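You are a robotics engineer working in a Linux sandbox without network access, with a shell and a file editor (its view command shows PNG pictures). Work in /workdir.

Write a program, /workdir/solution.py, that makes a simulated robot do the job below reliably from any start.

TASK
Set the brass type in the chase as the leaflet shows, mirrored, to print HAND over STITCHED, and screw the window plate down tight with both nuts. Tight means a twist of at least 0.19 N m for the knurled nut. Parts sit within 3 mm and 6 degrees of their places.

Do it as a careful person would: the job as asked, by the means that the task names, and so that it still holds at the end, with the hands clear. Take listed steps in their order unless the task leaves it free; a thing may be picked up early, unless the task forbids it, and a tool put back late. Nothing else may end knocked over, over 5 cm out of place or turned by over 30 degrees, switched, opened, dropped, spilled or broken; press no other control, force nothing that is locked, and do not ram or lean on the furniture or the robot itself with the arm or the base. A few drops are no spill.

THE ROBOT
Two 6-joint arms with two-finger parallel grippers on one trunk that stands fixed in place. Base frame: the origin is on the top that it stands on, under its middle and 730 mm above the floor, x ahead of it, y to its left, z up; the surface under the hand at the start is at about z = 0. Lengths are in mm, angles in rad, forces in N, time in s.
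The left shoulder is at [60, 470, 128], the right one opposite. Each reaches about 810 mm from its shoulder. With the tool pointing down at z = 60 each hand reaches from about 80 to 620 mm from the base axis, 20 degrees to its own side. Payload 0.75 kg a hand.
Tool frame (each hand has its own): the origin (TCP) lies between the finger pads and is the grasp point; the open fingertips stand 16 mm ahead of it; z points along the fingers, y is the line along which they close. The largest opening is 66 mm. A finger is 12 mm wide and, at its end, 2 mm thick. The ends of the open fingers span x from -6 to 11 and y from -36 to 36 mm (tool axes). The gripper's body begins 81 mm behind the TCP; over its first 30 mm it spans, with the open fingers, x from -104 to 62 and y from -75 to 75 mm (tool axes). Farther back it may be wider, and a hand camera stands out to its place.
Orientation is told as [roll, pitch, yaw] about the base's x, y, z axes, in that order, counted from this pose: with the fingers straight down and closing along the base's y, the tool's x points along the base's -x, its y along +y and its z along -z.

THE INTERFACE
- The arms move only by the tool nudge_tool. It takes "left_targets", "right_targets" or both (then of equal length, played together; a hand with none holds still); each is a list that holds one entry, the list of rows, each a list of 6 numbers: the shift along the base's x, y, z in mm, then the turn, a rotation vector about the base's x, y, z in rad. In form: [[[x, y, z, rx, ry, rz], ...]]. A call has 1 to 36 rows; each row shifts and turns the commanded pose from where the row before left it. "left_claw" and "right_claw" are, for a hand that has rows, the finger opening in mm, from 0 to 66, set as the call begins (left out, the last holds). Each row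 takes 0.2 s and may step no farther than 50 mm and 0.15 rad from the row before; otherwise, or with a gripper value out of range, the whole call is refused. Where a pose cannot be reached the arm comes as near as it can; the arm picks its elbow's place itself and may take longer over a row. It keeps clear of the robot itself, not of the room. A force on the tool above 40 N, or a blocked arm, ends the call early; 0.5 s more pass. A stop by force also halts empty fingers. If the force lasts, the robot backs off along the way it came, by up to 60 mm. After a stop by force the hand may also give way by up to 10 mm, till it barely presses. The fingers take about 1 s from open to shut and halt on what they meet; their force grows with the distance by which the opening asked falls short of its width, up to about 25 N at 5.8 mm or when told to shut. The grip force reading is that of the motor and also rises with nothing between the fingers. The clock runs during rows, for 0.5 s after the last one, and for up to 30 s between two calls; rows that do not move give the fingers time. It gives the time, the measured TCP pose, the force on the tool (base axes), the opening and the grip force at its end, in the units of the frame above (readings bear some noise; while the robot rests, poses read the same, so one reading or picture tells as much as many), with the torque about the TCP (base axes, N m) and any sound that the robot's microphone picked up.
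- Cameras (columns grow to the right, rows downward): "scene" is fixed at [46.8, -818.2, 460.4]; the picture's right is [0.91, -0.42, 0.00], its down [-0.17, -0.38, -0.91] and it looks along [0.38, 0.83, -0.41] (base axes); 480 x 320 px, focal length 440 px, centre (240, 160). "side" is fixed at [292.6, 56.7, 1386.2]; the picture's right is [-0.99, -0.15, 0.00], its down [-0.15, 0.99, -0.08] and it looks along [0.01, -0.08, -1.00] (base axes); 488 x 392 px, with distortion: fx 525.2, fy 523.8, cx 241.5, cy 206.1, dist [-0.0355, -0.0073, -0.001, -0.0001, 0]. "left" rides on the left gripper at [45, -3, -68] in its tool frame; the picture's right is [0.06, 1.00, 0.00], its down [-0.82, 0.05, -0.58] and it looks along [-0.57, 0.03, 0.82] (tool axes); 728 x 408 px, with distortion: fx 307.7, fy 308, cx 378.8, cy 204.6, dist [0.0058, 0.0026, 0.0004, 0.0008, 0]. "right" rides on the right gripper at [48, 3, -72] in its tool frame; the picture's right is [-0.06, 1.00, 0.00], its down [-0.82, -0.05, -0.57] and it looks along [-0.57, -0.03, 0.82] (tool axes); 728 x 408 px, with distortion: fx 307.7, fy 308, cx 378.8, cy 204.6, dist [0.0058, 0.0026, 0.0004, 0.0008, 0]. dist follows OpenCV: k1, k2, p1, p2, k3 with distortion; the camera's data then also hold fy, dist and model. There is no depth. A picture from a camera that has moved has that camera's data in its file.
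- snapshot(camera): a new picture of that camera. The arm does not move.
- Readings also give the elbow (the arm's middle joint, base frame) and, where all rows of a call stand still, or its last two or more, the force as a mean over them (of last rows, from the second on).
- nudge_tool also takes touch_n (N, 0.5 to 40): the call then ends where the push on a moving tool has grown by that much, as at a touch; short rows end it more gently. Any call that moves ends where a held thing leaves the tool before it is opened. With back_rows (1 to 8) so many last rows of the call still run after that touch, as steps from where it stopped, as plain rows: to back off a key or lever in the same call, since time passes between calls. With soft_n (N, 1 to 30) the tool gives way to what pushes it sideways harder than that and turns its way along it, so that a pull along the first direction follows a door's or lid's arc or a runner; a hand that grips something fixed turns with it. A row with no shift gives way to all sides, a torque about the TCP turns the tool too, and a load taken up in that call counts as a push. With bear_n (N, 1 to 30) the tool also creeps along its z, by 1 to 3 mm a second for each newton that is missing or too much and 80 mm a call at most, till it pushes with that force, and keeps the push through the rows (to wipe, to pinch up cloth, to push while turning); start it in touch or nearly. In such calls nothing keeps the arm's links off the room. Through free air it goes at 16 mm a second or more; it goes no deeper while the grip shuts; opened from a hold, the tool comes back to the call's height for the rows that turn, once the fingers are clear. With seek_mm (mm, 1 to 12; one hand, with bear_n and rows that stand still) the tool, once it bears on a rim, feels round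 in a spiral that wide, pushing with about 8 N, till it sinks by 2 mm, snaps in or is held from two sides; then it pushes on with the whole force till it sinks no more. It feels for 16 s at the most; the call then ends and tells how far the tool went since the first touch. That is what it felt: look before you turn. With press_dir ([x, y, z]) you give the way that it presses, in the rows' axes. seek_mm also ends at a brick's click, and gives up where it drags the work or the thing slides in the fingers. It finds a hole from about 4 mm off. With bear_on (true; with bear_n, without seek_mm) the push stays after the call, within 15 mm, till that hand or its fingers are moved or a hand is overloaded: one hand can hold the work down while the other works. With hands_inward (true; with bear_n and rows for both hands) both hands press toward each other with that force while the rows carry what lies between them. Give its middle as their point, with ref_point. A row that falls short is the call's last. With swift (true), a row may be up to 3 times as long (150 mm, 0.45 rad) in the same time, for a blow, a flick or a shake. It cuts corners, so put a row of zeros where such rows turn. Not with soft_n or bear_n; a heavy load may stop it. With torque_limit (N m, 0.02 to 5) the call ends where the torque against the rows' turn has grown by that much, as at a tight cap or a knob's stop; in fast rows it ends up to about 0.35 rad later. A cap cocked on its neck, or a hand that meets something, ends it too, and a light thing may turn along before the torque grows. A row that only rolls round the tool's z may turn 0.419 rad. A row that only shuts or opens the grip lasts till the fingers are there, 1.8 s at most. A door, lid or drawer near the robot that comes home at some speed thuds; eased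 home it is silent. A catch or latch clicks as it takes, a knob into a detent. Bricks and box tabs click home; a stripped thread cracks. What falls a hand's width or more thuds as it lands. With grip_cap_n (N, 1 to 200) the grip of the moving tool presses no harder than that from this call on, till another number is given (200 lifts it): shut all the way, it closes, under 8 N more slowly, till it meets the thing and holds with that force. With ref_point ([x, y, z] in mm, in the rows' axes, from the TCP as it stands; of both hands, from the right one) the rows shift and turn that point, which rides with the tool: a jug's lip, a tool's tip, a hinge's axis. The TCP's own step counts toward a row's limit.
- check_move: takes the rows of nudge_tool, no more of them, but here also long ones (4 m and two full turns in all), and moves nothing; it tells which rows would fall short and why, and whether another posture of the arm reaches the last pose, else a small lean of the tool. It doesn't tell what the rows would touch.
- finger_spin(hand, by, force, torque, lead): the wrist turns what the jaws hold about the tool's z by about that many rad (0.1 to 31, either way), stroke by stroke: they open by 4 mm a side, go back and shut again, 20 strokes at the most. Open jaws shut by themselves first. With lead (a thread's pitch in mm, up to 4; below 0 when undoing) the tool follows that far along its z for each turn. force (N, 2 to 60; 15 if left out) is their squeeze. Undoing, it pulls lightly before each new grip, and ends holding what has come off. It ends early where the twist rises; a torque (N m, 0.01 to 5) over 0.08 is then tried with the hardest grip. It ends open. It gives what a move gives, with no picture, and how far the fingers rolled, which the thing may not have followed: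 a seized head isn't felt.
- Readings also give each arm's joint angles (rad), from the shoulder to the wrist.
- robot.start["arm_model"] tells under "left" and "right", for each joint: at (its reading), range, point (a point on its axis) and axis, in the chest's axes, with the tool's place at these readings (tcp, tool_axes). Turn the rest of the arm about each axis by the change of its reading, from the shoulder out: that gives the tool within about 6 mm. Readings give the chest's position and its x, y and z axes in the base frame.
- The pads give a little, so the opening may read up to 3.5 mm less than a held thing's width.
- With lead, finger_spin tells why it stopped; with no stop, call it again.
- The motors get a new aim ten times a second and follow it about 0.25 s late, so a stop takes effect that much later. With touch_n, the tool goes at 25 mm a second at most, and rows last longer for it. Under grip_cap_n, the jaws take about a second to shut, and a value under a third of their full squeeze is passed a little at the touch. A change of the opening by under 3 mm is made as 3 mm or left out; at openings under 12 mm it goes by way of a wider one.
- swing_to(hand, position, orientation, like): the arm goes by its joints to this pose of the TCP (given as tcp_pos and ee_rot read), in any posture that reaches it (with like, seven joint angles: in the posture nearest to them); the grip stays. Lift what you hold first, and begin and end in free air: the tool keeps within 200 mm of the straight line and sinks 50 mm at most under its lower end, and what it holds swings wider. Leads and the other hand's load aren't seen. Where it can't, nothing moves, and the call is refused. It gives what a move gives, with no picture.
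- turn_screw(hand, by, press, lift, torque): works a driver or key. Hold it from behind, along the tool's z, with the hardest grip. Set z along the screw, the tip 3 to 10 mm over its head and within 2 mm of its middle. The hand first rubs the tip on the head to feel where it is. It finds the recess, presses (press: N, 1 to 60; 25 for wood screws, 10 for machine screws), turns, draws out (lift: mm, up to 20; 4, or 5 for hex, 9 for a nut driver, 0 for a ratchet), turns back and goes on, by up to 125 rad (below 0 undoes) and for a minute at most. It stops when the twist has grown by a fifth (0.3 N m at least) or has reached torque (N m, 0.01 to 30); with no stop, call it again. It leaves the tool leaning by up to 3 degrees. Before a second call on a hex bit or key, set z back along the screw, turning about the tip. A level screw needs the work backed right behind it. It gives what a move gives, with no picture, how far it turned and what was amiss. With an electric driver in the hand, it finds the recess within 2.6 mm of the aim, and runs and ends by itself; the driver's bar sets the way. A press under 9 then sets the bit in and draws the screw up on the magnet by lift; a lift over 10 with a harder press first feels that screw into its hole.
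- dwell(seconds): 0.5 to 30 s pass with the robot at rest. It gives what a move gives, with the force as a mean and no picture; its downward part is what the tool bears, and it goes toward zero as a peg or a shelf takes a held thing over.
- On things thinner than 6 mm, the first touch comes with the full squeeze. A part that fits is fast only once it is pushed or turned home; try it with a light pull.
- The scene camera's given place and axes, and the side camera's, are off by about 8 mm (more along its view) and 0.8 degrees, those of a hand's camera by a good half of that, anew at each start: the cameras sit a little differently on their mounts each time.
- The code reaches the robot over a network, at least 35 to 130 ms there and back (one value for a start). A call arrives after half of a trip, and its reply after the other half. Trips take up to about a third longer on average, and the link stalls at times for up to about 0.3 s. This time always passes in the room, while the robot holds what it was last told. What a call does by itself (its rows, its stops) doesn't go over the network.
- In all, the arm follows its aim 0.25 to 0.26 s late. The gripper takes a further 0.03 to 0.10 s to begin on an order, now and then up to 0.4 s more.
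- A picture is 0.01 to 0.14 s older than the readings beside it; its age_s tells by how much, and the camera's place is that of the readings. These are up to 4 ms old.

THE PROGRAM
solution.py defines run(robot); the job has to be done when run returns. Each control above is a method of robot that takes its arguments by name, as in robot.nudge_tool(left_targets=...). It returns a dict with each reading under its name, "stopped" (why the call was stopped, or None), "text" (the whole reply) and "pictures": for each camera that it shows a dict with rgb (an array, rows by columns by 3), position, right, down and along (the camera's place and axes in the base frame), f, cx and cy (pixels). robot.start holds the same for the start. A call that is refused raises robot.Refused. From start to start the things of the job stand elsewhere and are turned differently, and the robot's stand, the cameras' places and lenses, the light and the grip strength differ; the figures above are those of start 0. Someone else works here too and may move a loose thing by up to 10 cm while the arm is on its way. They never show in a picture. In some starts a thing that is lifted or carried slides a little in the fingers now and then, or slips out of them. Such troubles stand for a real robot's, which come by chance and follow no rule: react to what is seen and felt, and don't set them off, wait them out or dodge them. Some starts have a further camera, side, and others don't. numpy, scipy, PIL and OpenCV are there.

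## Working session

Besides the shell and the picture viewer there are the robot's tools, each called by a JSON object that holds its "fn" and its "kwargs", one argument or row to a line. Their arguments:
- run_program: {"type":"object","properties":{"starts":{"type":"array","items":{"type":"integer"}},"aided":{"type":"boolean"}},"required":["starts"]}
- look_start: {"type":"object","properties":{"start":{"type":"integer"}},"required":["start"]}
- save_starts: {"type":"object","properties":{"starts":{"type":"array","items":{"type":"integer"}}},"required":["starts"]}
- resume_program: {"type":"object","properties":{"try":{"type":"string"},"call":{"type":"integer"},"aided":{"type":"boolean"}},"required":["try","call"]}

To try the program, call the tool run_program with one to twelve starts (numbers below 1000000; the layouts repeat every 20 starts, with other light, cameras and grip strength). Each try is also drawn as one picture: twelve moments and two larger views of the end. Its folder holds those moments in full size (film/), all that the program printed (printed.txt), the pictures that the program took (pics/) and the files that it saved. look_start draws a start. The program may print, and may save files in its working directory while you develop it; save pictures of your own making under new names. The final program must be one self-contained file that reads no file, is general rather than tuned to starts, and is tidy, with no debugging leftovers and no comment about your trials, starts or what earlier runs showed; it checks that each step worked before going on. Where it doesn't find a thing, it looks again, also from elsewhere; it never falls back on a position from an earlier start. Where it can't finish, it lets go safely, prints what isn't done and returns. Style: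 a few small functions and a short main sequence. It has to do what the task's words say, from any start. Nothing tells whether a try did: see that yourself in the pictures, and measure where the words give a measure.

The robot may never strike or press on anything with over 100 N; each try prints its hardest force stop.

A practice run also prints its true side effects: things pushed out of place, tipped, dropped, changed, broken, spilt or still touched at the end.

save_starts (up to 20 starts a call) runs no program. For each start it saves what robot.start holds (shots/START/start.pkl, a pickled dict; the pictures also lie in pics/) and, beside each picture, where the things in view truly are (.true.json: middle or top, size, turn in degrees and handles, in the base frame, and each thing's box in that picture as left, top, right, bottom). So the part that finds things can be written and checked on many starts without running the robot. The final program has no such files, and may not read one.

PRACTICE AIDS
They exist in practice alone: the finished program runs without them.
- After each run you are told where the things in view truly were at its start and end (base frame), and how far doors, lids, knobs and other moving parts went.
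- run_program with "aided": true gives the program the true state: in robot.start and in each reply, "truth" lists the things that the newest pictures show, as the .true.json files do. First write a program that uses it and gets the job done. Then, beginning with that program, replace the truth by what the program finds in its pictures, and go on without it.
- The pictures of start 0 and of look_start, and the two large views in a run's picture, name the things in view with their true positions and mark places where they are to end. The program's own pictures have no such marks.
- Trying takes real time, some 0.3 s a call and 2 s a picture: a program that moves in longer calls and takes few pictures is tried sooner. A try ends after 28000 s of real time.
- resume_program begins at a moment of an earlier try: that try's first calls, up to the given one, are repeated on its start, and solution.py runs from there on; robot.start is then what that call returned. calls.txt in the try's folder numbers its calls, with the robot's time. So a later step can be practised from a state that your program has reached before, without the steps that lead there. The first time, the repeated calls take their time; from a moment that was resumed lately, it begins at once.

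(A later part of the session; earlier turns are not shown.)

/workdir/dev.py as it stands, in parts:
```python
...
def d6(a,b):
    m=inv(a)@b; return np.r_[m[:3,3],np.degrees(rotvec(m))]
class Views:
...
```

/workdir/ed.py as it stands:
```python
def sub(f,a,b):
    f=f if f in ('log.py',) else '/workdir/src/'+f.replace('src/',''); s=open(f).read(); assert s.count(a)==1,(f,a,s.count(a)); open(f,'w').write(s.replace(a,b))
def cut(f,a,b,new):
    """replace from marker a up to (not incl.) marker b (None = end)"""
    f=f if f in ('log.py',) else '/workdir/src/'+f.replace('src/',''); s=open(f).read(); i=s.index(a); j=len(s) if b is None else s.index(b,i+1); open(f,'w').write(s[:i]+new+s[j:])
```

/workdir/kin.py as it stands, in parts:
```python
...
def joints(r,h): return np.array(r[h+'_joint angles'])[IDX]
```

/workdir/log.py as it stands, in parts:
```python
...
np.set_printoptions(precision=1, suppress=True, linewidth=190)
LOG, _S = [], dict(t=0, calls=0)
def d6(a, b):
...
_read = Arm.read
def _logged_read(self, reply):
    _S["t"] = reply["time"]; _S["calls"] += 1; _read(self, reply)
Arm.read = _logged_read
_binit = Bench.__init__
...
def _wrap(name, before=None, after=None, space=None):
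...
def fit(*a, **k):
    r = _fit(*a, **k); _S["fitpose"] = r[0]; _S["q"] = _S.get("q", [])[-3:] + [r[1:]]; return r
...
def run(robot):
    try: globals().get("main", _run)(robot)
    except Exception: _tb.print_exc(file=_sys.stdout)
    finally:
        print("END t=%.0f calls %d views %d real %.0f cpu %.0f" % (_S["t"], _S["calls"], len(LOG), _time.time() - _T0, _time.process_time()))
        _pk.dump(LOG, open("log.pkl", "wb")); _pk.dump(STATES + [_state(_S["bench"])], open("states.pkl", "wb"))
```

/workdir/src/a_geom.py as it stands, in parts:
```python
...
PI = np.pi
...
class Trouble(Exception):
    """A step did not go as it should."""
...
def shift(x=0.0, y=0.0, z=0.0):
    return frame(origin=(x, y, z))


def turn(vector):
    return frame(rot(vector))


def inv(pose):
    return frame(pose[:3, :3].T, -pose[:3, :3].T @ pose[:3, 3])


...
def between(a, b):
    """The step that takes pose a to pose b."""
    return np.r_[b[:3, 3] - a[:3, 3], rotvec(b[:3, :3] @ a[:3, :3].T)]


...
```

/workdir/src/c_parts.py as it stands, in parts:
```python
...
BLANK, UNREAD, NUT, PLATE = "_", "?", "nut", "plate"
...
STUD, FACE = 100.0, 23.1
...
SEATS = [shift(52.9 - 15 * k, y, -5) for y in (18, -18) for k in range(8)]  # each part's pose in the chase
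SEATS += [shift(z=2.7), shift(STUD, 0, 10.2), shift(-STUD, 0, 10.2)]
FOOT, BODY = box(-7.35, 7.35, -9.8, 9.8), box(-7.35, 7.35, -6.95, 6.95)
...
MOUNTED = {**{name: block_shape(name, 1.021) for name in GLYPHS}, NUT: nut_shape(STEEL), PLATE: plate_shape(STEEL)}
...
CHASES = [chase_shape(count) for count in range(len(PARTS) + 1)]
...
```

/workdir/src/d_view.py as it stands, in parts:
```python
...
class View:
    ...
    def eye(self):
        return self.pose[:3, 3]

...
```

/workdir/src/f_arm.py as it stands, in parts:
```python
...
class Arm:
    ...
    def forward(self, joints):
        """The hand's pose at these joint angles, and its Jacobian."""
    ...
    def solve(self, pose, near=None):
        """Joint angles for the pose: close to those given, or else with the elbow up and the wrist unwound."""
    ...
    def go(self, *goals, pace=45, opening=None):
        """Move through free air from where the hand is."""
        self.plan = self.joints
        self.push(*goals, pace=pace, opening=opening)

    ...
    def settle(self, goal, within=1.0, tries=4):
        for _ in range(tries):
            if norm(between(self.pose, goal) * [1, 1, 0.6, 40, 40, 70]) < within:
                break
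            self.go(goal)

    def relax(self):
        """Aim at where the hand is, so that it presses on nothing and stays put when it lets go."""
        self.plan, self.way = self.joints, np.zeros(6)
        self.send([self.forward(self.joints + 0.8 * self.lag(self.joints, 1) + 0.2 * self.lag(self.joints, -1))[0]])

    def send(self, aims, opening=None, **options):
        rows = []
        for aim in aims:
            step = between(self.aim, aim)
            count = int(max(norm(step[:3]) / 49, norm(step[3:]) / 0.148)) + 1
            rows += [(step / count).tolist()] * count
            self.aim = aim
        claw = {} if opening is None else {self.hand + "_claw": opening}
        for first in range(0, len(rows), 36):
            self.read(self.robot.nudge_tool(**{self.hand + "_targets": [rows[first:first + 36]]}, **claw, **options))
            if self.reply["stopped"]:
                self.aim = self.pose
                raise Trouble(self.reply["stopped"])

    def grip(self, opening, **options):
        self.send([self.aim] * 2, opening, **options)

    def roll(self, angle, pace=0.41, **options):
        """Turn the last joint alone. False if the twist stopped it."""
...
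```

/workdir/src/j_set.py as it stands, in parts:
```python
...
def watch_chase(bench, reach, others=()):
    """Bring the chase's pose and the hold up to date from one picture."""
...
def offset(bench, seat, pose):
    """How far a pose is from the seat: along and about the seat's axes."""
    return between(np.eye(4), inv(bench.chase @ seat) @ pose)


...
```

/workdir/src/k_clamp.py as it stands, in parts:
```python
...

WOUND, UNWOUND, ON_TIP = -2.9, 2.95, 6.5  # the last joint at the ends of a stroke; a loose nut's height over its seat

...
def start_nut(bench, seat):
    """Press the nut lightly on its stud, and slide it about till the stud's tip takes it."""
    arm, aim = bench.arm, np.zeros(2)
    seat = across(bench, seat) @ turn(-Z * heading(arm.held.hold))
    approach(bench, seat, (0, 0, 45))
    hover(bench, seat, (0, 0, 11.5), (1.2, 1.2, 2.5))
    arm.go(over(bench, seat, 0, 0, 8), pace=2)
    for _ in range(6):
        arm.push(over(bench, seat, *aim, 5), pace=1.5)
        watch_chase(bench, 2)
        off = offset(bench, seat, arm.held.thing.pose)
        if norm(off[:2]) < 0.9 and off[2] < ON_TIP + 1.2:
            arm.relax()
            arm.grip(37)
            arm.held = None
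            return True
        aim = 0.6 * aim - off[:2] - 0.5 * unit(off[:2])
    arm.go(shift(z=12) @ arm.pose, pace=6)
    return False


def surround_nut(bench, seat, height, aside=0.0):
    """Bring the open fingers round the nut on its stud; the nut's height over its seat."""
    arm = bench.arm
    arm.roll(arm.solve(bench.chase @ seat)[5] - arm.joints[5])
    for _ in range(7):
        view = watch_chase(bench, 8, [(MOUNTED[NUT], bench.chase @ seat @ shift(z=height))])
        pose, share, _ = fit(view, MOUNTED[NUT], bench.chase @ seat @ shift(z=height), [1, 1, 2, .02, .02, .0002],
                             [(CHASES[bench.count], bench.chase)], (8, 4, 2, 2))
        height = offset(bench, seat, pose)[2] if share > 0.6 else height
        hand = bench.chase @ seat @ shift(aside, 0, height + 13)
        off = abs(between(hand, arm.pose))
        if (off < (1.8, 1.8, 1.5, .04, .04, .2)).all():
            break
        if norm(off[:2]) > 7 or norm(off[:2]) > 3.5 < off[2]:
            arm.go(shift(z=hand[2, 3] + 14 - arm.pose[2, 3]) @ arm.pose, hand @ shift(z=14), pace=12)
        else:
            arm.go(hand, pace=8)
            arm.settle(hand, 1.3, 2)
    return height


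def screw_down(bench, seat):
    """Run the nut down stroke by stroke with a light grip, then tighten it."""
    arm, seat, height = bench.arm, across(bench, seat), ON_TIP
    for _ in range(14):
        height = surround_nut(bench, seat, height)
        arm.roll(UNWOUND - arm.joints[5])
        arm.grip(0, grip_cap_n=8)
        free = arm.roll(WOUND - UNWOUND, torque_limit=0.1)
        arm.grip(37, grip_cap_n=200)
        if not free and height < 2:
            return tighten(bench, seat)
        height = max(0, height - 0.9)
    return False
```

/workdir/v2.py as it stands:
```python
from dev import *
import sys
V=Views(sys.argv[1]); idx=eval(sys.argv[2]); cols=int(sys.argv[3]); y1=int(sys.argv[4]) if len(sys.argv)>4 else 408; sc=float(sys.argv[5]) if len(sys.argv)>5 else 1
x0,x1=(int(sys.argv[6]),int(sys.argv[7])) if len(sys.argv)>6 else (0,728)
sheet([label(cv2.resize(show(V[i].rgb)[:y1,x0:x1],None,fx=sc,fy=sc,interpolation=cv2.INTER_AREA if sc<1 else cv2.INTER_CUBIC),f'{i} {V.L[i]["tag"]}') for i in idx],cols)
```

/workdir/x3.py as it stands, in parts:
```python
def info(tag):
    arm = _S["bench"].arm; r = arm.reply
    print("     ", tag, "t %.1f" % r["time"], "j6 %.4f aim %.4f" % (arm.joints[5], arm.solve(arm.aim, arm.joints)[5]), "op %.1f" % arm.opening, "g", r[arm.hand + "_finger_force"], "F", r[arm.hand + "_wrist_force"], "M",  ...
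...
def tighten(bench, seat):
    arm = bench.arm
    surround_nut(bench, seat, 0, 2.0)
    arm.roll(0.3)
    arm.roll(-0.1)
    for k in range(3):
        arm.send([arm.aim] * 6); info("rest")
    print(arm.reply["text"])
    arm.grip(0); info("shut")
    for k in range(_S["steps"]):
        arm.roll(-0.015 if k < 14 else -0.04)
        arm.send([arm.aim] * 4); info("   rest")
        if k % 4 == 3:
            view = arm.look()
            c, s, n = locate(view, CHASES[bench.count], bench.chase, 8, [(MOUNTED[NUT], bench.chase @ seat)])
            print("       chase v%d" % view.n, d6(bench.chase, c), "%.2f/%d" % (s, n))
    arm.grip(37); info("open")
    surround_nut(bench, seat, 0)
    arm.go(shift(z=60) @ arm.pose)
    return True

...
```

```bash
cd /workdir; cat > q6.py <<'E'
from dev import *
V=Views('021')
seat=SEATS[18]@turn(Z*PI/2)
for i in range(21,76):
    l=V.L[i]; c=V.L[i+1]['chase']
    print(i,'t %.0f'%l['t'],d6(c@seat,l['hand']).round(1),'read',l['hand'][:3,3].round(1),'seat',(c@seat)[:3,3].round(1))
E
python3 q6.py; python3 v2.py 021 "[27,28,36,42]" 2 260 1.6 170 570
```

```text
21 t 706 [ 1.5 -0.1 20.3 -0.8 -0.6 -0.3] read [300.1  97.7  63.4] seat [297.9  96.6  43.2]
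22 t 709 [ 0.3  1.  17.7 -0.8 -0.5 -0.1] read [298.9  98.9  60.7] seat [298.1  96.8  43.1]
23 t 712 [-0.1  1.1 17.5  0.5 -0.1 -0.3] read [298.2  99.2  60.4] seat [297.7  96.9  43.1]
24 t 715 [ 0.1  1.1 19.1 -0.2  0.1  0.2] read [298.7  99.1  62.2] seat [297.9  96.8  43.3]
25 t 716 [-0.2  0.1 18.6  0.3  0.   0.1] read [297.8  97.9  61.8] seat [297.4  96.7  43.2]
26 t 720 [ 0.   0.2 18.1 -0.1 -0.1 -0.1] read [298.6  97.8  61.1] seat [298.   96.4  43. ]
27 t 721 [ 0.8 -1.1 20.4 -0.1 -0.1 -0. ] read [299.3  96.6  63.7] seat [297.8  96.5  43.3]
28 t 730 [-7.7  0.4 19.8  1.2  0.6  0.7] read [296.2  96.5  62.4] seat [303.2  94.5  42.4]
29 t 731 [-0.1  1.4 38.4 -1.2 -0.9  0.3] read [303.7  96.5  82.2] seat [302.1  93.1  44. ]
30 t 734 [-1.3 -2.1 20.1  1.   0.5 -0.7] read [302.4  93.7  63. ] seat [303.1  94.5  42.7]
31 t 746 [-1.  -2.8 12.4  1.7  0.5 -1.5] read [303.3  93.3  55.6] seat [303.8  95.2  43. ]
32 t 747 [ 2.8 -1.2 40.6 -1.9 -0.8  1. ] read [306.6  94.1  84.7] seat [302.1  93.3  44.3]
33 t 751 [-0.6 -2.6 28.  -1.  -0.7 -0.2] read [303.4  93.   72. ] seat [302.8  94.2  43.9]
34 t 755 [ 0.8 -1.7 26.2 -0.5 -0.5 -0. ] read [304.8  93.8  70.3] seat [302.8  94.2  44.1]
35 t 759 [ 0.1  1.1 17.4  0.7  0.   0.2] read [304.2  96.5  60.9] seat [303.2  94.5  43.6]
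36 t 773 [ 3.  -3.6 12.1  1.5  0.7 -4.1] read [300.4  95.1  55.7] seat [296.8  97.9  43.5]
37 t 774 [ 4.5  0.5 40.4 -1.5 -0.6  0.8] read [301.3  99.   84.2] seat [294.9  96.5  44.2]
38 t 776 [ 1.4 -3.  39.3 -1.  -1.   0.1] read [298.1  95.5  83.1] seat [294.7  96.6  43.8]
39 t 779 [-2.  -1.  16.8  0.2 -0.2 -0.3] read [295.2  97.2  60.5] seat [296.4  97.3  43.6]
40 t 782 [-1.9 -0.2 21.4 -0.1 -0.2  0.2] read [295.1  98.   65. ] seat [295.8  97.1  43.6]
41 t 785 [-0.2 -0.4 17.1  0.3 -0.1 -0.6] read [297.   97.9  60.5] seat [296.3  97.4  43.4]
42 t 800 [ 6.  -3.7 11.7  0.8  0.6 -3.7] read [296.6  98.   55.6] seat [289.9 100.9  44.1]
43 t 802 [ 4.  -2.2 41.1 -1.4 -0.9  0.4] read [293.9  99.4  84.7] seat [287.8  99.6  43.8]
44 t 803 [ 0.6 -4.6 39.5 -1.  -1.1  0.5] read [290.7  96.8  83.2] seat [287.9  99.6  43.6]
45 t 805 [-0.5 -4.1 33.3 -0.5 -0.7  0.1] read [289.7  97.3  77.2] seat [288.2  99.9  43.7]
46 t 808 [-0.5 -5.4 28.2 -1.2 -0.5 -0.4] read [290.   96.1  72.4] seat [288.9 100.2  44. ]
47 t 810 [ 0.1  0.4 31.9  0.1 -0.1  0.3] read [290.3 101.9  76. ] seat [288.4 100.   44.2]
48 t 813 [-2.2 -2.8 17.7 -0.2  0.1 -0.7] read [288.4  98.3  61.5] seat [289.5 100.3  43.6]
49 t 830 [ 3.8 -3.1 14.9  0.   0.1 -1.2] read [294.   98.4  58.7] seat [289.3 100.6  43.9]
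50 t 833 [ 0.9 -1.  16.5 -0.1  0.1  0.4] read [291.2 100.2  60.2] seat [289.3 100.4  43.8]
51 t 845 [ 2.7 -3.7 11.9  0.9  0.7 -1. ] read [293.3  97.9  55.5] seat [289.9 100.9  43.5]
52 t 847 [ 2.4 -0.9 39.1 -1.5 -1.   0.6] read [292.8 100.7  82.8] seat [288.3  99.6  43.9]
53 t 849 [ 1.2 -4.6 39.4 -0.9 -1.  -0.1] read [291.2  97.1  83.1] seat [287.8  99.8  43.6]
54 t 850 [ 0.9 -3.8 34.3 -0.7 -0.6 -0.2] read [291.  98.  78.] seat [288.1 100.1  43.8]
55 t 852 [-0.6 -0.4 30.4  0.4  0.2 -0.3] read [289.5 100.8  74.1] seat [288.3  99.7  43.8]
56 t 853 [-0.2 -0.4 16.8  0.1  0.2 -0.2] read [290.1 101.   60.4] seat [289.4 100.6  43.5]
57 t 866 [-1.4 -1.4 11.6  0.   0.9 -1.8] read [288.4 100.1  55.6] seat [289.1 100.9  43.9]
58 t 870 [ 0.3  0.7 15.9 -0.  -0.   0.4] read [289.5 102.9  59.1] seat [288.4 101.4  43.3]
59 t 884 [ 0.4 -2.4 11.9  0.6  0.5 -1.7] read [289.8 100.   55.4] seat [288.7 101.7  43.5]
60 t 888 [ 0.  -2.3 15.5 -0.5  0.   0.2] read [289.6 100.   58.9] seat [288.7 101.4  43.4]
61 t 891 [ 2.9 -2.  22.2 -1.2 -1.   0.5] read [292.1 100.6  65.7] seat [288.  101.4  43.6]
62 t 892 [ 0.3 -2.5 31.1 -0.8 -0.3  0.3] read [289.2  99.5  75. ] seat [287.1 100.6  43.9]
63 t 896 [-2.  -2.1 22.6 -0.7 -0.3 -0.2] read [287.3 100.   66.4] seat [288.  101.   43.6]
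64 t 900 [-2.8 -0.1 12.5  0.7  0.6  0.3] read [286.2 102.3  55.8] seat [288.4 101.8  43.2]
65 t 904 [ 1.8 -0.3 15.6 -0.1  0.1  0.1] read [291.1 102.4  58.9] seat [288.5 101.7  43.4]
66 t 914 [ 1.   1.4 16.1  2.3  1.3  0.9] read [289.7 103.8  59.5] seat [288.  101.4  43.6]
67 t 918 [ 1.5 -0.5 16.1 -0.3  0.1  2.1] read [290.8 101.9  59.7] seat [288.5 101.5  43.7]
68 t 921 [ 3.9 -4.2 20.6  1.2 -1.4 -0.1] read [292.9  98.6  63.8] seat [287.8 101.7  43.3]
69 t 922 [ 8.5  0.6 36.2  0.8 -1.8  1. ] read [298.1 103.7  79.3] seat [287.4 101.1  43.7]
70 t 924 [ 4.8  7.4 30.5  2.8 -0.4  1. ] read [293.9 110.3  73.4] seat [287.5 100.9  43.8]
71 t 926 [ 4.2  8.1 29.8  2.  -0.3  0.4] read [292.9 110.8  72.8] seat [287.5 100.8  43.8]
72 t 927 [ 3.7 -3.9 35.3 -0.3 -1.6 -1.4] read [292.7  98.4  78.7] seat [287.  100.5  43.5]
73 t 947 [ 2.   0.6 29.4  1.8 -0.8  8.8] read [290.6 102.6  72.6] seat [287.  100.5  43.5]
74 t 957 [ 2.1  0.3 29.1  2.  -0.7  5.3] read [290.6 102.3  72.4] seat [287.  100.5  43.5]
75 t 966 [ 2.1  0.1 28.2  1.8 -0.7  1.8] read [290.6 102.1  71.5] seat [287.  100.5  43.5]
```

View /workdir/view/a.png

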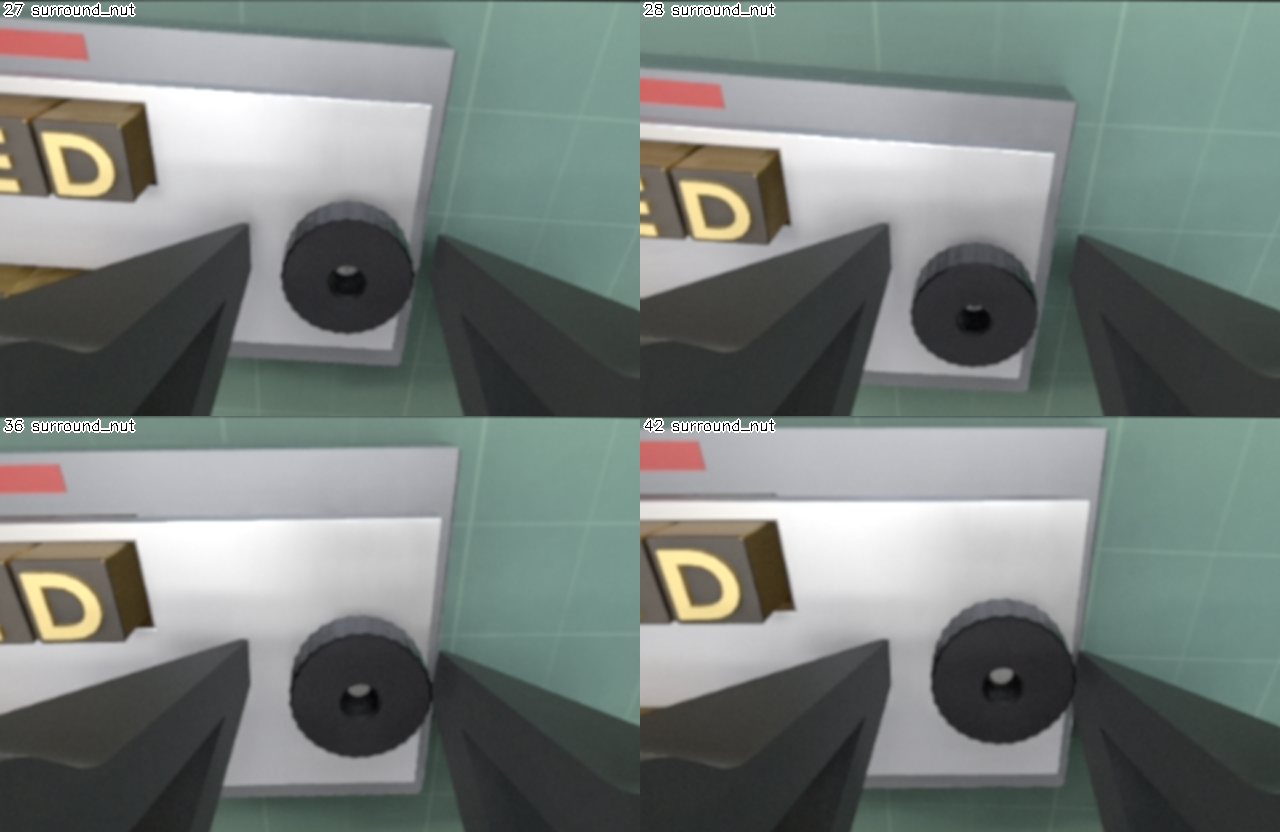

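```bash
cd /workdir; cat > /tmp/e.py <<'E'
from ed import *
cut('f_arm.py','    def relax','    def send','''    def relax(self, goal=None, lowering=0.8):
        """Aim at where the hand is, or at a goal close by, so that it presses on nothing and does not creep."""
        self.plan, self.way = self.joints if goal is None else self.solve(goal, self.joints), np.zeros(6)
        lag = lowering * self.lag(self.plan, 1) + (1 - lowering) * self.lag(self.plan, -1)
        self.send([self.forward(self.plan + lag)[0]])

''')
sub('c_parts.py','shift(STUD, 0, 10.2), shift(-STUD, 0, 10.2)','shift(STUD, 0, 10.7), shift(-STUD, 0, 10.7)')
cut('k_clamp.py','def surround_nut','def screw_down','''def surround_nut(bench, seat, height, aside=0.0):
    """Bring the open fingers round the nut on its stud, just clear of the plate; the nut's height over its seat."""
    arm, reach = bench.arm, 8
    arm.roll(arm.solve(bench.chase @ seat)[5] - arm.joints[5])
    for _ in range(9):
        view = watch_chase(bench, reach, [(MOUNTED[NUT], bench.chase @ seat @ shift(z=height))])
        pose, share, _ = fit(view, MOUNTED[NUT], bench.chase @ seat @ shift(z=height), [1, 1, 2, .02, .02, .0002],
                             [(CHASES[bench.count], bench.chase)], (8, 4, 2, 2))
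        height = offset(bench, seat, pose)[2] if share > 0.6 else height
        hand = bench.chase @ seat @ shift(aside, 0, 13)
        off = abs(between(np.eye(4), inv(hand) @ arm.pose))
        if (off < (2.2, 2.5, 1.9 + 0.5 * height, .05, .05, .2)).all():
            arm.relax(hand, 0.5)
            return height
        if off[1] > 4.5 and off[2] > 6 + height or off[1] > 9:
            arm.go(arm.pose @ shift(z=max(0, 20 - off[2])), hand @ shift(z=20), pace=12)
        else:
            arm.go(hand, pace=8)
            arm.settle(hand, 1.5)
    raise Trouble("the fingers do not get round the nut")


''')
sub('k_clamp.py','''            arm.relax()
            arm.grip(37)''','''            arm.relax(lowering=0.5)
            arm.grip(37)''')
sub('k_clamp.py','UNWOUND, ON_TIP = -2.9, 2.95, 6.5','UNWOUND, ON_TIP = -2.9, 2.95, 6.3')
sub('log.py','''    _S["t"] = reply["time"]; _S["calls"] += 1; _read(self, reply)''','''    _S["t"] = reply["time"]; _S["calls"] += 1; _read(self, reply)
    if hasattr(self, "aim"): READS.append((reply["time"], self.hand, self.joints, self.solve(self.aim, self.joints), reply[self.hand + "_wrist_force"], reply[self.hand + "_moment"], self.forward(self.joints)[1], self.opening, _sys._getframe(2).f_code.co_name))''')
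sub('log.py','LOG, _S = [], dict','READS, LOG, _S = [], [], dict')
sub('log.py','_pk.dump(LOG, open("log.pkl", "wb"));','_pk.dump(LOG, open("log.pkl", "wb")); _pk.dump(READS, open("reads.pkl", "wb"));')
E
PYTHONPATH=. python3 /tmp/e.py; cat >> x3.py <<'E'
_wrap("relax", None, lambda r, a, *k, **kk: info("relax") or "", Arm)
E
sed -i 's/^    print(arm.reply\["text"\])$//' x3.py; ./build.sh log.py res.py x3.py
```

```text
1613 solution.py
```

{"fn": "resume_program", "kwargs": {
  "try": "011_start3",
  "call": 519,
  "aided": true
}}

```text
start 3: the program ran to its end; ended at 806 s after 125 calls; force stops 0; side effects: stamp nut is still touched; picture: runs/022_start3/film.png
truly, at the start (base frame, mm): type chase middle [302.0, -2.0, 29.0], turned -90.0 degrees; letter a block middle [299.0, 296.0, 27.0], turned 116.0 degrees; letter c block middle [242.0, 278.0, 27.0], turned -12.0 degrees; letter d block middle [426.0, 1.0, 27.0], turned -55.0 degrees; letter d block middle [387.0, 212.0, 27.0], turned -133.0 degrees; letter e block middle [366.0, 253.0, 27.0], turned -3.0 degrees; letter h block middle [386.0, 319.0, 27.0], turned -171.0 degrees; letter h block middle [428.0, 80.0, 27.0], turned -45.0 degrees; letter i block middle [433.0, 123.0, 27.0], turned -24.0 degrees; letter n block middle [412.0, -208.0, 27.0], turned -90.0 degrees; letter s block middle [244.0, -184.0, 27.0], turned -154.0 degrees; letter t block middle [284.0, -278.0, 27.0], turned 159.0 degrees; letter t block middle [432.0, -313.0, 27.0], turned 18.0 degrees; blank spacing block middle [376.0, -15.0, 25.0], turned 118.0 degrees; blank spacing block middle [425.0, -124.0, 25.0], turned 63.0 degrees; lozenge block middle [383.0, -305.0, 27.0], turned -128.0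 degrees
truly, at the end (base frame, mm): type chase middle [298.0, 1.0, 29.0], turned -89.0 degrees; letter a block middle [316.0, -7.0, 37.0], turned -89.0 degrees; letter c block middle [280.0, 7.0, 37.0], turned -89.0 degrees; letter d block middle [316.0, 22.0, 37.0], turned -89.0 degrees; letter d block middle [280.0, 53.0, 37.0], turned -89.0 degrees; letter e block middle [280.0, 37.0, 37.0], turned -89.0 degrees; letter h block middle [280.0, 22.0, 37.0], turned 91.0 degrees; letter h block middle [317.0, -22.0, 37.0], turned -89.0 degrees; letter i block middle [281.0, -23.0, 37.0], turned -89.0 degrees; letter n block middle [316.0, 8.0, 37.0], turned -89.0 degrees; letter s block middle [281.0, -53.0, 37.0], turned 91.0 degrees; letter t block middle [281.0, -38.0, 37.0], turned -89.0 degrees; letter t block middle [280.0, -8.0, 37.0], turned -89.0 degrees; blank spacing block middle [317.0, -52.0, 35.0], turned -89.0 degrees; lozenge block middle [316.0, 37.0, 37.0], turned 91.0 degrees; lozenge block middle [317.0, -37.0, 37.0], turned -89.0 degrees
  39.8 -90.6] F [ 0  0 -1]
      relax t 769.2 j6 0.9112 aim 0.9241 op 37.2 g 0.1 F [0.2, 0.2, -1.1] M [0.01, -0.08, -0.01] pos [299.7  98.4  56.5] | None []
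   NUT v28 h 3.5 -> 3.5 fit [-0.4 -0.3  3.5  0.7  0.6  0.1] q 0.88/114 hand [ 0.3 -0.2 12.8 -0.   0.1 -0.6]
      roll 2.04 t 770.9 j6 2.9450 aim 2.9633 op 37.2 g 0.0 F [1.2, -1.7, -0.1] M [0.06, 0.01, 0.0] pos [300.   98.7  56.5] | None []
      roll -5.85 t 777.3 j6 -2.8750 aim -2.8864 op 24.5 g 5.9 F [-0.3, 0.2, 3.2] M [0.12, 0.01, 0.0] pos [299.8  97.7  56.8] | None []
      roll 3.81 t 781.2 j6 0.9130 aim 0.9229 op 37.6 g 0.2 F [-0.2, 0.9, -0.1] M [0.01, -0.01, -0.02] pos [299.9  98.6  56.9] | None []
    v29 None q 0.00 0.73/306 C [297.5  -2.8  39.9 -90.7] F [0 1 0]
      relax t 782.5 j6 0.9198 aim 0.9227 op 37.6 g 0.0 F [1.2, 0.1, -0.6] M [0.1, 0.08, 0.0] pos [300.   98.5  57. ] | None []
   NUT v29 h 2.6 -> 2.5 fit [-0.4 -0.3  2.5  0.5  0.8  0.1] q 0.85/112 hand [ 0.6 -0.1 13.3  0.2 -0.1 -0.3]
      roll 2.03 t 784.1 j6 2.9432 aim 2.9533 op 37.6 g 0.1 F [1.2, -1.2, 0.7] M [0.05, 0.09, -0.01] pos [300.2  97.1  57.2] | None []
      roll -5.85 t 791.2 j6 -2.8840 aim -2.8964 op 24.5 g 6.2 F [-0.9, 0.2, 0.1] M [-0.02, 0.04, 0.04] pos [299.9  97.9  56.7] | None []
      roll 3.82 t 795.1 j6 0.9130 aim 0.9262 op 37.6 g 0.1 F [-0.5, -0.6, -0.2] M [-0.03, 0.02, 0.0] pos [299.6  98.4  56.8] | None []
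    v30 None q 0.00 0.72/305 C [297.6  -2.7  40.  -90.6] F [ 0 -1  0]
      relax t 796.5 j6 0.9201 aim 0.9228 op 37.6 g 0.0 F [0.9, 0.0, -0.4] M [0.02, 0.02, -0.01] pos [299.7  98.4  56.9] | None []
   NUT v30 h 1.6 -> 1.5 fit [-0.4 -0.3  1.5  0.6  0.6  0.1] q 0.88/116 hand [ 0.3 -0.2 13.1 -0.1 -0.1 -0.2]
      roll 2.03 t 798.1 j6 2.9387 aim 2.9532 op 37.6 g 0.0 F [0.8, -1.2, 0.0] M [0.06, 0.06, 0.01] pos [300.   97.9  57. ] | None []
Traceback (most recent call last):
  File "solution.py", line 1551, in run
    try: globals().get("main", _run)(robot)
         ~~~~~~~~~~~~~~~~~~~~~~~~~~~^^^^^^^
  File "solution.py", line 1612, in main
    print(screw_down(bench, seat))
          ~~~~~~~~~~^^^^^^^^^^^^^
  File "solution.py", line 1402, in screw_down
    free = arm.roll(WOUND - UNWOUND, torque_limit=0.1)
  File "solution.py", line 1521, in w
    r = f(*a, **k)
  File "solution.py", line 757, in roll
    raise Trouble(self.reply["stopped"])
<run_path>.Trouble: stopped in row 15 (left hand): the held thing left the tool; the commanded pose is now the measured one
END t=806 calls 87 views 31 real 397 cpu 11
```

```bash
cd /workdir; cut -c1-200 runs/022*/printed.txt | sed -n 14,60p; tail -5 runs/022*/calls.txt | cut -c1-300; ls runs/022*/film runs/022*/
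```

```text
  sight v11 nut [149 207  15  61] 1.00 -> nut [160 203  27  64] 1.00
  sight v12 nut [160 203  27  64] 1.00 -> nut [156 206  26  -1] 1.02
  sight v13 nut [156 206  26  -1] 1.02 -> nut [154 207  23   2] 0.99
  pick left cost 0.04 direct 1 lean None op 40 hold [ 1.5  0.  12.8  0.   0.   0. ]
   held v18 op 23.8 off [-0.7 -0.1 -1.  -0.1  0.4  0. ]
    v19 [ 1.2  3.4 37.9 -1.9  0.6 89. ] q 0.47 0.84/428 C [293.3  -5.6  39.9 -91.3] F [-3  4 -1]
    v20 [ 1.5 -1.9 12.4  0.   0.  89.6] q 0.77 0.77/377 C [295.6  -4.   38.9 -90.9] F [ 0 -1  2]
    v21 [-0.2 -0.2 11.   0.2 -0.  89.9] q 0.76 0.77/343 C [296.1  -4.   39.1 -90.9] F [1 0 2]
    v22 [-0.3 -0.   5.4 -0.5  0.5 90.3] q 0.81 0.77/319 C [296.2  -3.5  39.3 -90.9] F [-4  4  7]
      relax t 710.3 j6 0.9207 aim 0.9207 op 23.6 g 32.8 F [-0.8, 2.7, 1.5] M [-0.03, -0.02, 0.02] pos [299.6  97.8  62.6] | None []
True
      roll 0.01 t 712.4 j6 0.9227 aim 0.9333 op 36.7 g 0.1 F [0.3, 1.0, -0.5] M [0.06, 0.04, 0.0] pos [299.8  97.5  62.8] | None []
    v23 None q 0.00 0.80/341 C [296.2  -3.5  39.5 -90.9] F [0 1 0]
    v24 None q 0.00 0.76/326 C [296.7  -2.8  38.4 -90.8] F [ 2 -3  0]
      relax t 715.0 j6 0.9302 aim 0.9280 op 36.7 g 0.2 F [0.1, -0.1, -1.2] M [0.06, 0.03, -0.01] pos [298.8  97.6  57.1] | None []
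   NUT v24 h 6.3 -> 6.2 fit [-0.3  0.1  6.2 -0.1  0.6  0. ] q 0.88/112 hand [-0.1 -0.8 13.3  0.1 -0.  -0. ]
      roll 2.02 t 716.6 j6 2.9309 aim 2.9482 op 36.7 g 0.1 F [-0.6, 0.3, -0.6] M [-0.04, 0.01, 0.03] pos [299.9  97.5  57.3] | None []
      roll -5.85 t 722.7 j6 -2.8848 aim -2.9015 op 24.5 g 5.9 F [-0.6, 0.9, -0.1] M [-0.11, 0.0, 0.08] pos [299.6  97.7  56.6] | None []
      roll 3.83 t 726.6 j6 0.9108 aim 0.9278 op 37.4 g 0.0 F [0.4, -0.6, 0.6] M [0.03, 0.01, 0.0] pos [299.3  97.5  56.8] | None []
    v25 None q 0.00 0.77/330 C [297.2  -3.   39.2 -90.7] F [ 0 -1  1]
      relax t 727.8 j6 0.9191 aim 0.9271 op 37.4 g 0.1 F [0.9, -1.4, 0.2] M [0.06, 0.04, -0.03] pos [299.3  97.5  56.8] | None []
   NUT v25 h 5.3 -> 5.7 fit [-0.4 -0.1  5.7  0.1  0.6  0. ] q 0.91/117 hand [ 0.2 -0.7 12.8  0.1 -0.1 -0.6]
      roll 2.03 t 729.5 j6 2.9469 aim 2.9585 op 37.4 g 0.0 F [1.6, -3.0, -0.5] M [0.07, 0.07, 0.01] pos [299.1  96.6  56.8] | None []
      roll -5.85 t 736.8 j6 -2.8767 aim -2.8912 op 24.3 g 8.7 F [-0.1, -1.5, 0.2] M [-0.04, 0.05, 0.05] pos [300.   97.6  56.4] | None []
      roll 3.82 t 740.7 j6 0.9081 aim 0.9245 op 37.2 g 0.1 F [1.6, -3.7, -0.3] M [0.1, 0.09, -0.01] pos [299.9  97.3  56.4] | None []
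    v26 None q 0.00 0.75/323 C [297.3  -2.7  39.5 -90.7] F [ 2 -4  0]
      relax t 741.9 j6 0.9151 aim 0.9223 op 37.2 g 0.2 F [1.0, -1.7, 0.3] M [0.07, 0.05, -0.03] pos [299.8  97.3  56.3] | None []
   NUT v26 h 4.8 -> 5.2 fit [-0.4 -0.3  5.2  0.4  0.7  0.1] q 0.93/121 hand [ 0.5 -1.2 12.5 -0.  -0.  -0.5]
      roll 2.03 t 743.6 j6 2.9441 aim 2.9576 op 37.2 g 0.0 F [1.1, -1.5, 2.8] M [0.04, 0.12, 0.0] pos [300.3  97.7  56. ] | None []
      roll -5.85 t 750.5 j6 -2.8797 aim -2.8921 op 24.5 g 5.4 F [-0.7, -1.0, 0.1] M [0.01, 0.07, 0.02] pos [299.5  98.1  56.2] | None []
      roll 3.81 t 754.4 j6 0.9016 aim 0.9202 op 37.6 g 0.1 F [1.1, -1.2, -0.9] M [0.04, 0.0, -0.02] pos [299.5  98.2  56.4] | None []
    v27 None q 0.00 0.71/305 C [297.4  -2.8  39.6 -90.7] F [ 1 -1 -1]
      relax t 755.6 j6 0.9105 aim 0.9223 op 37.6 g 0.2 F [-1.1, 0.7, 0.3] M [-0.02, -0.03, -0.01] pos [299.4  98.1  56.5] | None []
   NUT v27 h 4.3 -> 4.4 fit [-0.5 -0.3  4.4  0.5  0.6  0.1] q 0.88/112 hand [ 0.1 -0.4 12.9 -0.1 -0.1 -0.7]
      roll 2.04 t 757.3 j6 2.9461 aim 2.9622 op 37.6 g 0.1 F [0.1, -1.4, 0.3] M [0.11, 0.08, -0.03] pos [299.5  98.3  56.6] | None []
      roll -5.85 t 764.0 j6 -2.8841 aim -2.8875 op 24.3 g 9.1 F [1.6, -1.1, 1.5] M [0.11, 0.09, -0.01] pos [299.5  97.9  56.5] | None []
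      roll 3.81 t 768.1 j6 0.9031 aim 0.9239 op 37.2 g 0.0 F [-0.2, 0.4, -0.6] M [-0.06, -0.08, 0.0] pos [299.6  98.4  56.4] | None []
    v28 None q 0.00 0.72/310 C [297.7  -2.7  39.8 -90.6] F [ 0  0 -1]
      relax t 769.2 j6 0.9112 aim 0.9241 op 37.2 g 0.1 F [0.2, 0.2, -1.1] M [0.01, -0.08, -0.01] pos [299.7  98.4  56.5] | None []
   NUT v28 h 3.5 -> 3.5 fit [-0.4 -0.3  3.5  0.7  0.6  0.1] q 0.88/114 hand [ 0.3 -0.2 12.8 -0.   0.1 -0.6]
      roll 2.04 t 770.9 j6 2.9450 aim 2.9633 op 37.2 g 0.0 F [1.2, -1.7, -0.1] M [0.06, 0.01, 0.0] pos [300.   98.7  56.5] | None []
      roll -5.85 t 777.3 j6 -2.8750 aim -2.8864 op 24.5 g 5.9 F [-0.3, 0.2, 3.2] M [0.12, 0.01, 0.0] pos [299.8  97.7  56.8] | None []
      roll 3.81 t 781.2 j6 0.9130 aim 0.9229 op 37.6 g 0.2 F [-0.2, 0.9, -0.1] M [0.01, -0.01, -0.02] pos [299.9  98.6  56.9] | None []
    v29 None q 0.00 0.73/306 C [297.5  -2.8  39.9 -90.7] F [0 1 0]
      relax t 782.5 j6 0.9198 aim 0.9227 op 37.6 g 0.0 F [1.2, 0.1, -0.6] M [0.1, 0.08, 0.0] pos [300.   98.5  57. ] | None []
   NUT v29 h 2.6 -> 2.5 fit [-0.4 -0.3  2.5  0.5  0.8  0.1] q 0.85/112 hand [ 0.6 -0.1 13.3  0.2 -0.1 -0.3]
      roll 2.03 t 784.1 j6 2.9432 aim 2.9533 op 37.6 g 0.1 F [1.2, -1.2, 0.7] M [0.05, 0.09, -0.01] pos [300.2  97.1  57.2] | None []
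640 795.3 s snapshot
641 796.5 s nudge_tool
642 798.1 s nudge_tool
643 800.2 s nudge_tool
644 806.0 s nudge_tool
runs/022_start3/:
calls.txt
film
film.png
log.pkl
pics
printed.txt
reads.pkl
solution.py
states.pkl

runs/022_start3/film:
00_631s.png
01_631s.png
02_664s.png
03_664s.png
04_700s.png
05_700s.png
06_738s.png
07_738s.png
08_777s.png
09_777s.png
10_806s.png
11_806s.png
```

View /workdir/runs/022_start3/film.png

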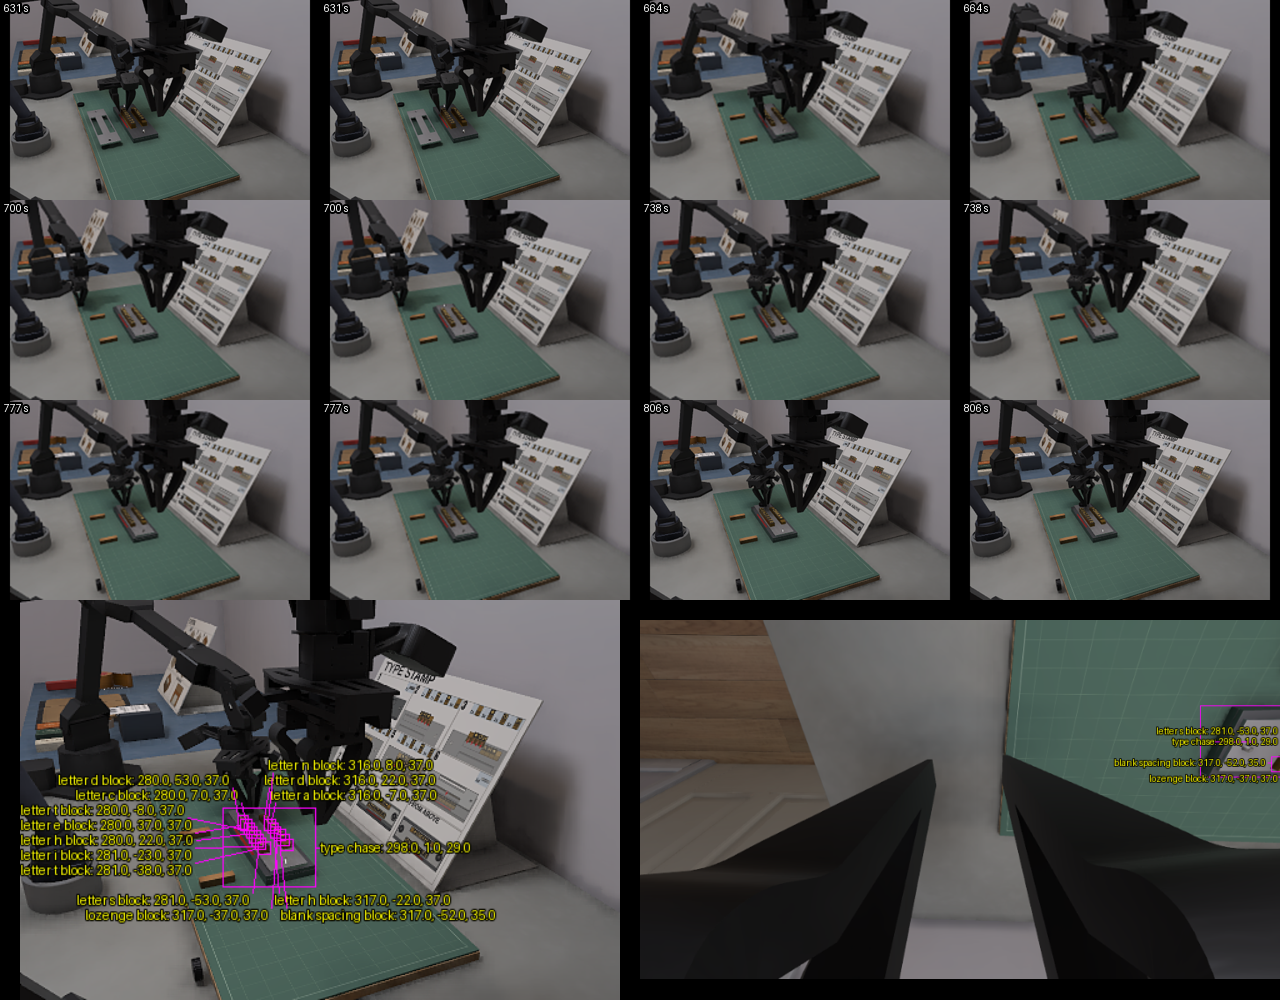

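```bash
cd /workdir; cat > q6.py <<'E'
from dev import *
R=pickle.load(open(glob.glob('runs/022*/reads.pkl')[0],'rb'))
np.set_printoptions(precision=3)
for r in R[-6:]: print(r[0],r[8],r[2],((r[3]-r[2])*1000).round(),r[4],r[5],r[7])
# joint torque vs lag
T=[];L=[]
for r in R:
    if r[1]!='left': continue
    J=r[6]; w=np.r_[np.array(r[4])/1000,r[5]]; T.append(J.T@w); L.append((r[3]-r[2])*1000)
T=np.array(T);L=np.array(L)
for j in range(6):
    k=np.polyfit(T[:,j],L[:,j],1); print(j,k,np.std(L[:,j]-np.polyval(k,T[:,j])),np.percentile(L[:,j],[2,10,50,90,98]))
E
python3 q6.py; python3 - <<'E'
import cv2
a=cv2.imread('/workdir/runs/022_start3/film/11_806s.png');print(a.shape)
h,w=a.shape[:2]
cv2.imwrite('/workdir/view/a.png',cv2.resize(a[int(h*.3):int(h*.75),int(w*.25):int(w*.6)],None,fx=5,fy=5,interpolation=cv2.INTER_CUBIC))
E
```

```text
792.5 grip [ 0.969  0.37   1.65   0.072  1.079 -2.902] [  1. -22.  -5.  -0.   3.   5.] [0.9, -2.1, 1.1] [0.12, 0.04, 0.02] 37.6
795.1 w [0.969 0.369 1.651 0.073 1.083 0.913] [   1.  -22.   -6.   -1.   -1. 2474.] [-0.5, -0.6, -0.2] [-0.03, 0.02, 0.0] 37.6
796.5 relax [0.969 0.369 1.651 0.072 1.083 0.92 ] [  1. -21.  -7.   1.   1.   3.] [0.9, 0.0, -0.4] [0.02, 0.02, -0.01] 37.6
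798.1 w [0.969 0.37  1.65  0.073 1.081 2.939] [    1.   -21.    -6.     0.     2. -2016.] [0.8, -1.2, 0.0] [0.06, 0.06, 0.01] 37.6
800.2 grip [0.97  0.369 1.652 0.075 1.079 2.947] [  0. -21.  -7.  -2.   3.   6.] [-0.3, 0.8, 0.4] [-0.17, -0.01, -0.01] 24.8
806.0 w [ 0.969  0.369  1.646  0.072  1.067 -2.897] [   0.  -22.   -1.    1.   15. -433.] [-0.6, 0.8, -0.1] [-0.04, -0.03, 0.02] 17.9
0 [-0.363 -0.939] 11.684148954384485 [-4.74  -2.94   0.404  3.391  6.122]
1 [ -3.294 -19.14 ] 13.042149363781963 [-51.715 -27.396 -21.618  -2.782   4.077]
2 [ -7.908 -12.087] 45.19448817508815 [-27.361 -12.652  -5.653   0.004   7.631]
3 [ 4.31  -0.686] 10.955266932192293 [-4.62  -2.49   0.314  4.296  6.983]
4 [1.048 5.994] 45.15403128784199 [-9.389 -4.624  1.357  6.575 13.973]
5 [-5796.7     -19.158] 899.8035234585741 [-2021.245  -447.568     0.643    11.143  2485.937]
(400, 640, 3)
```

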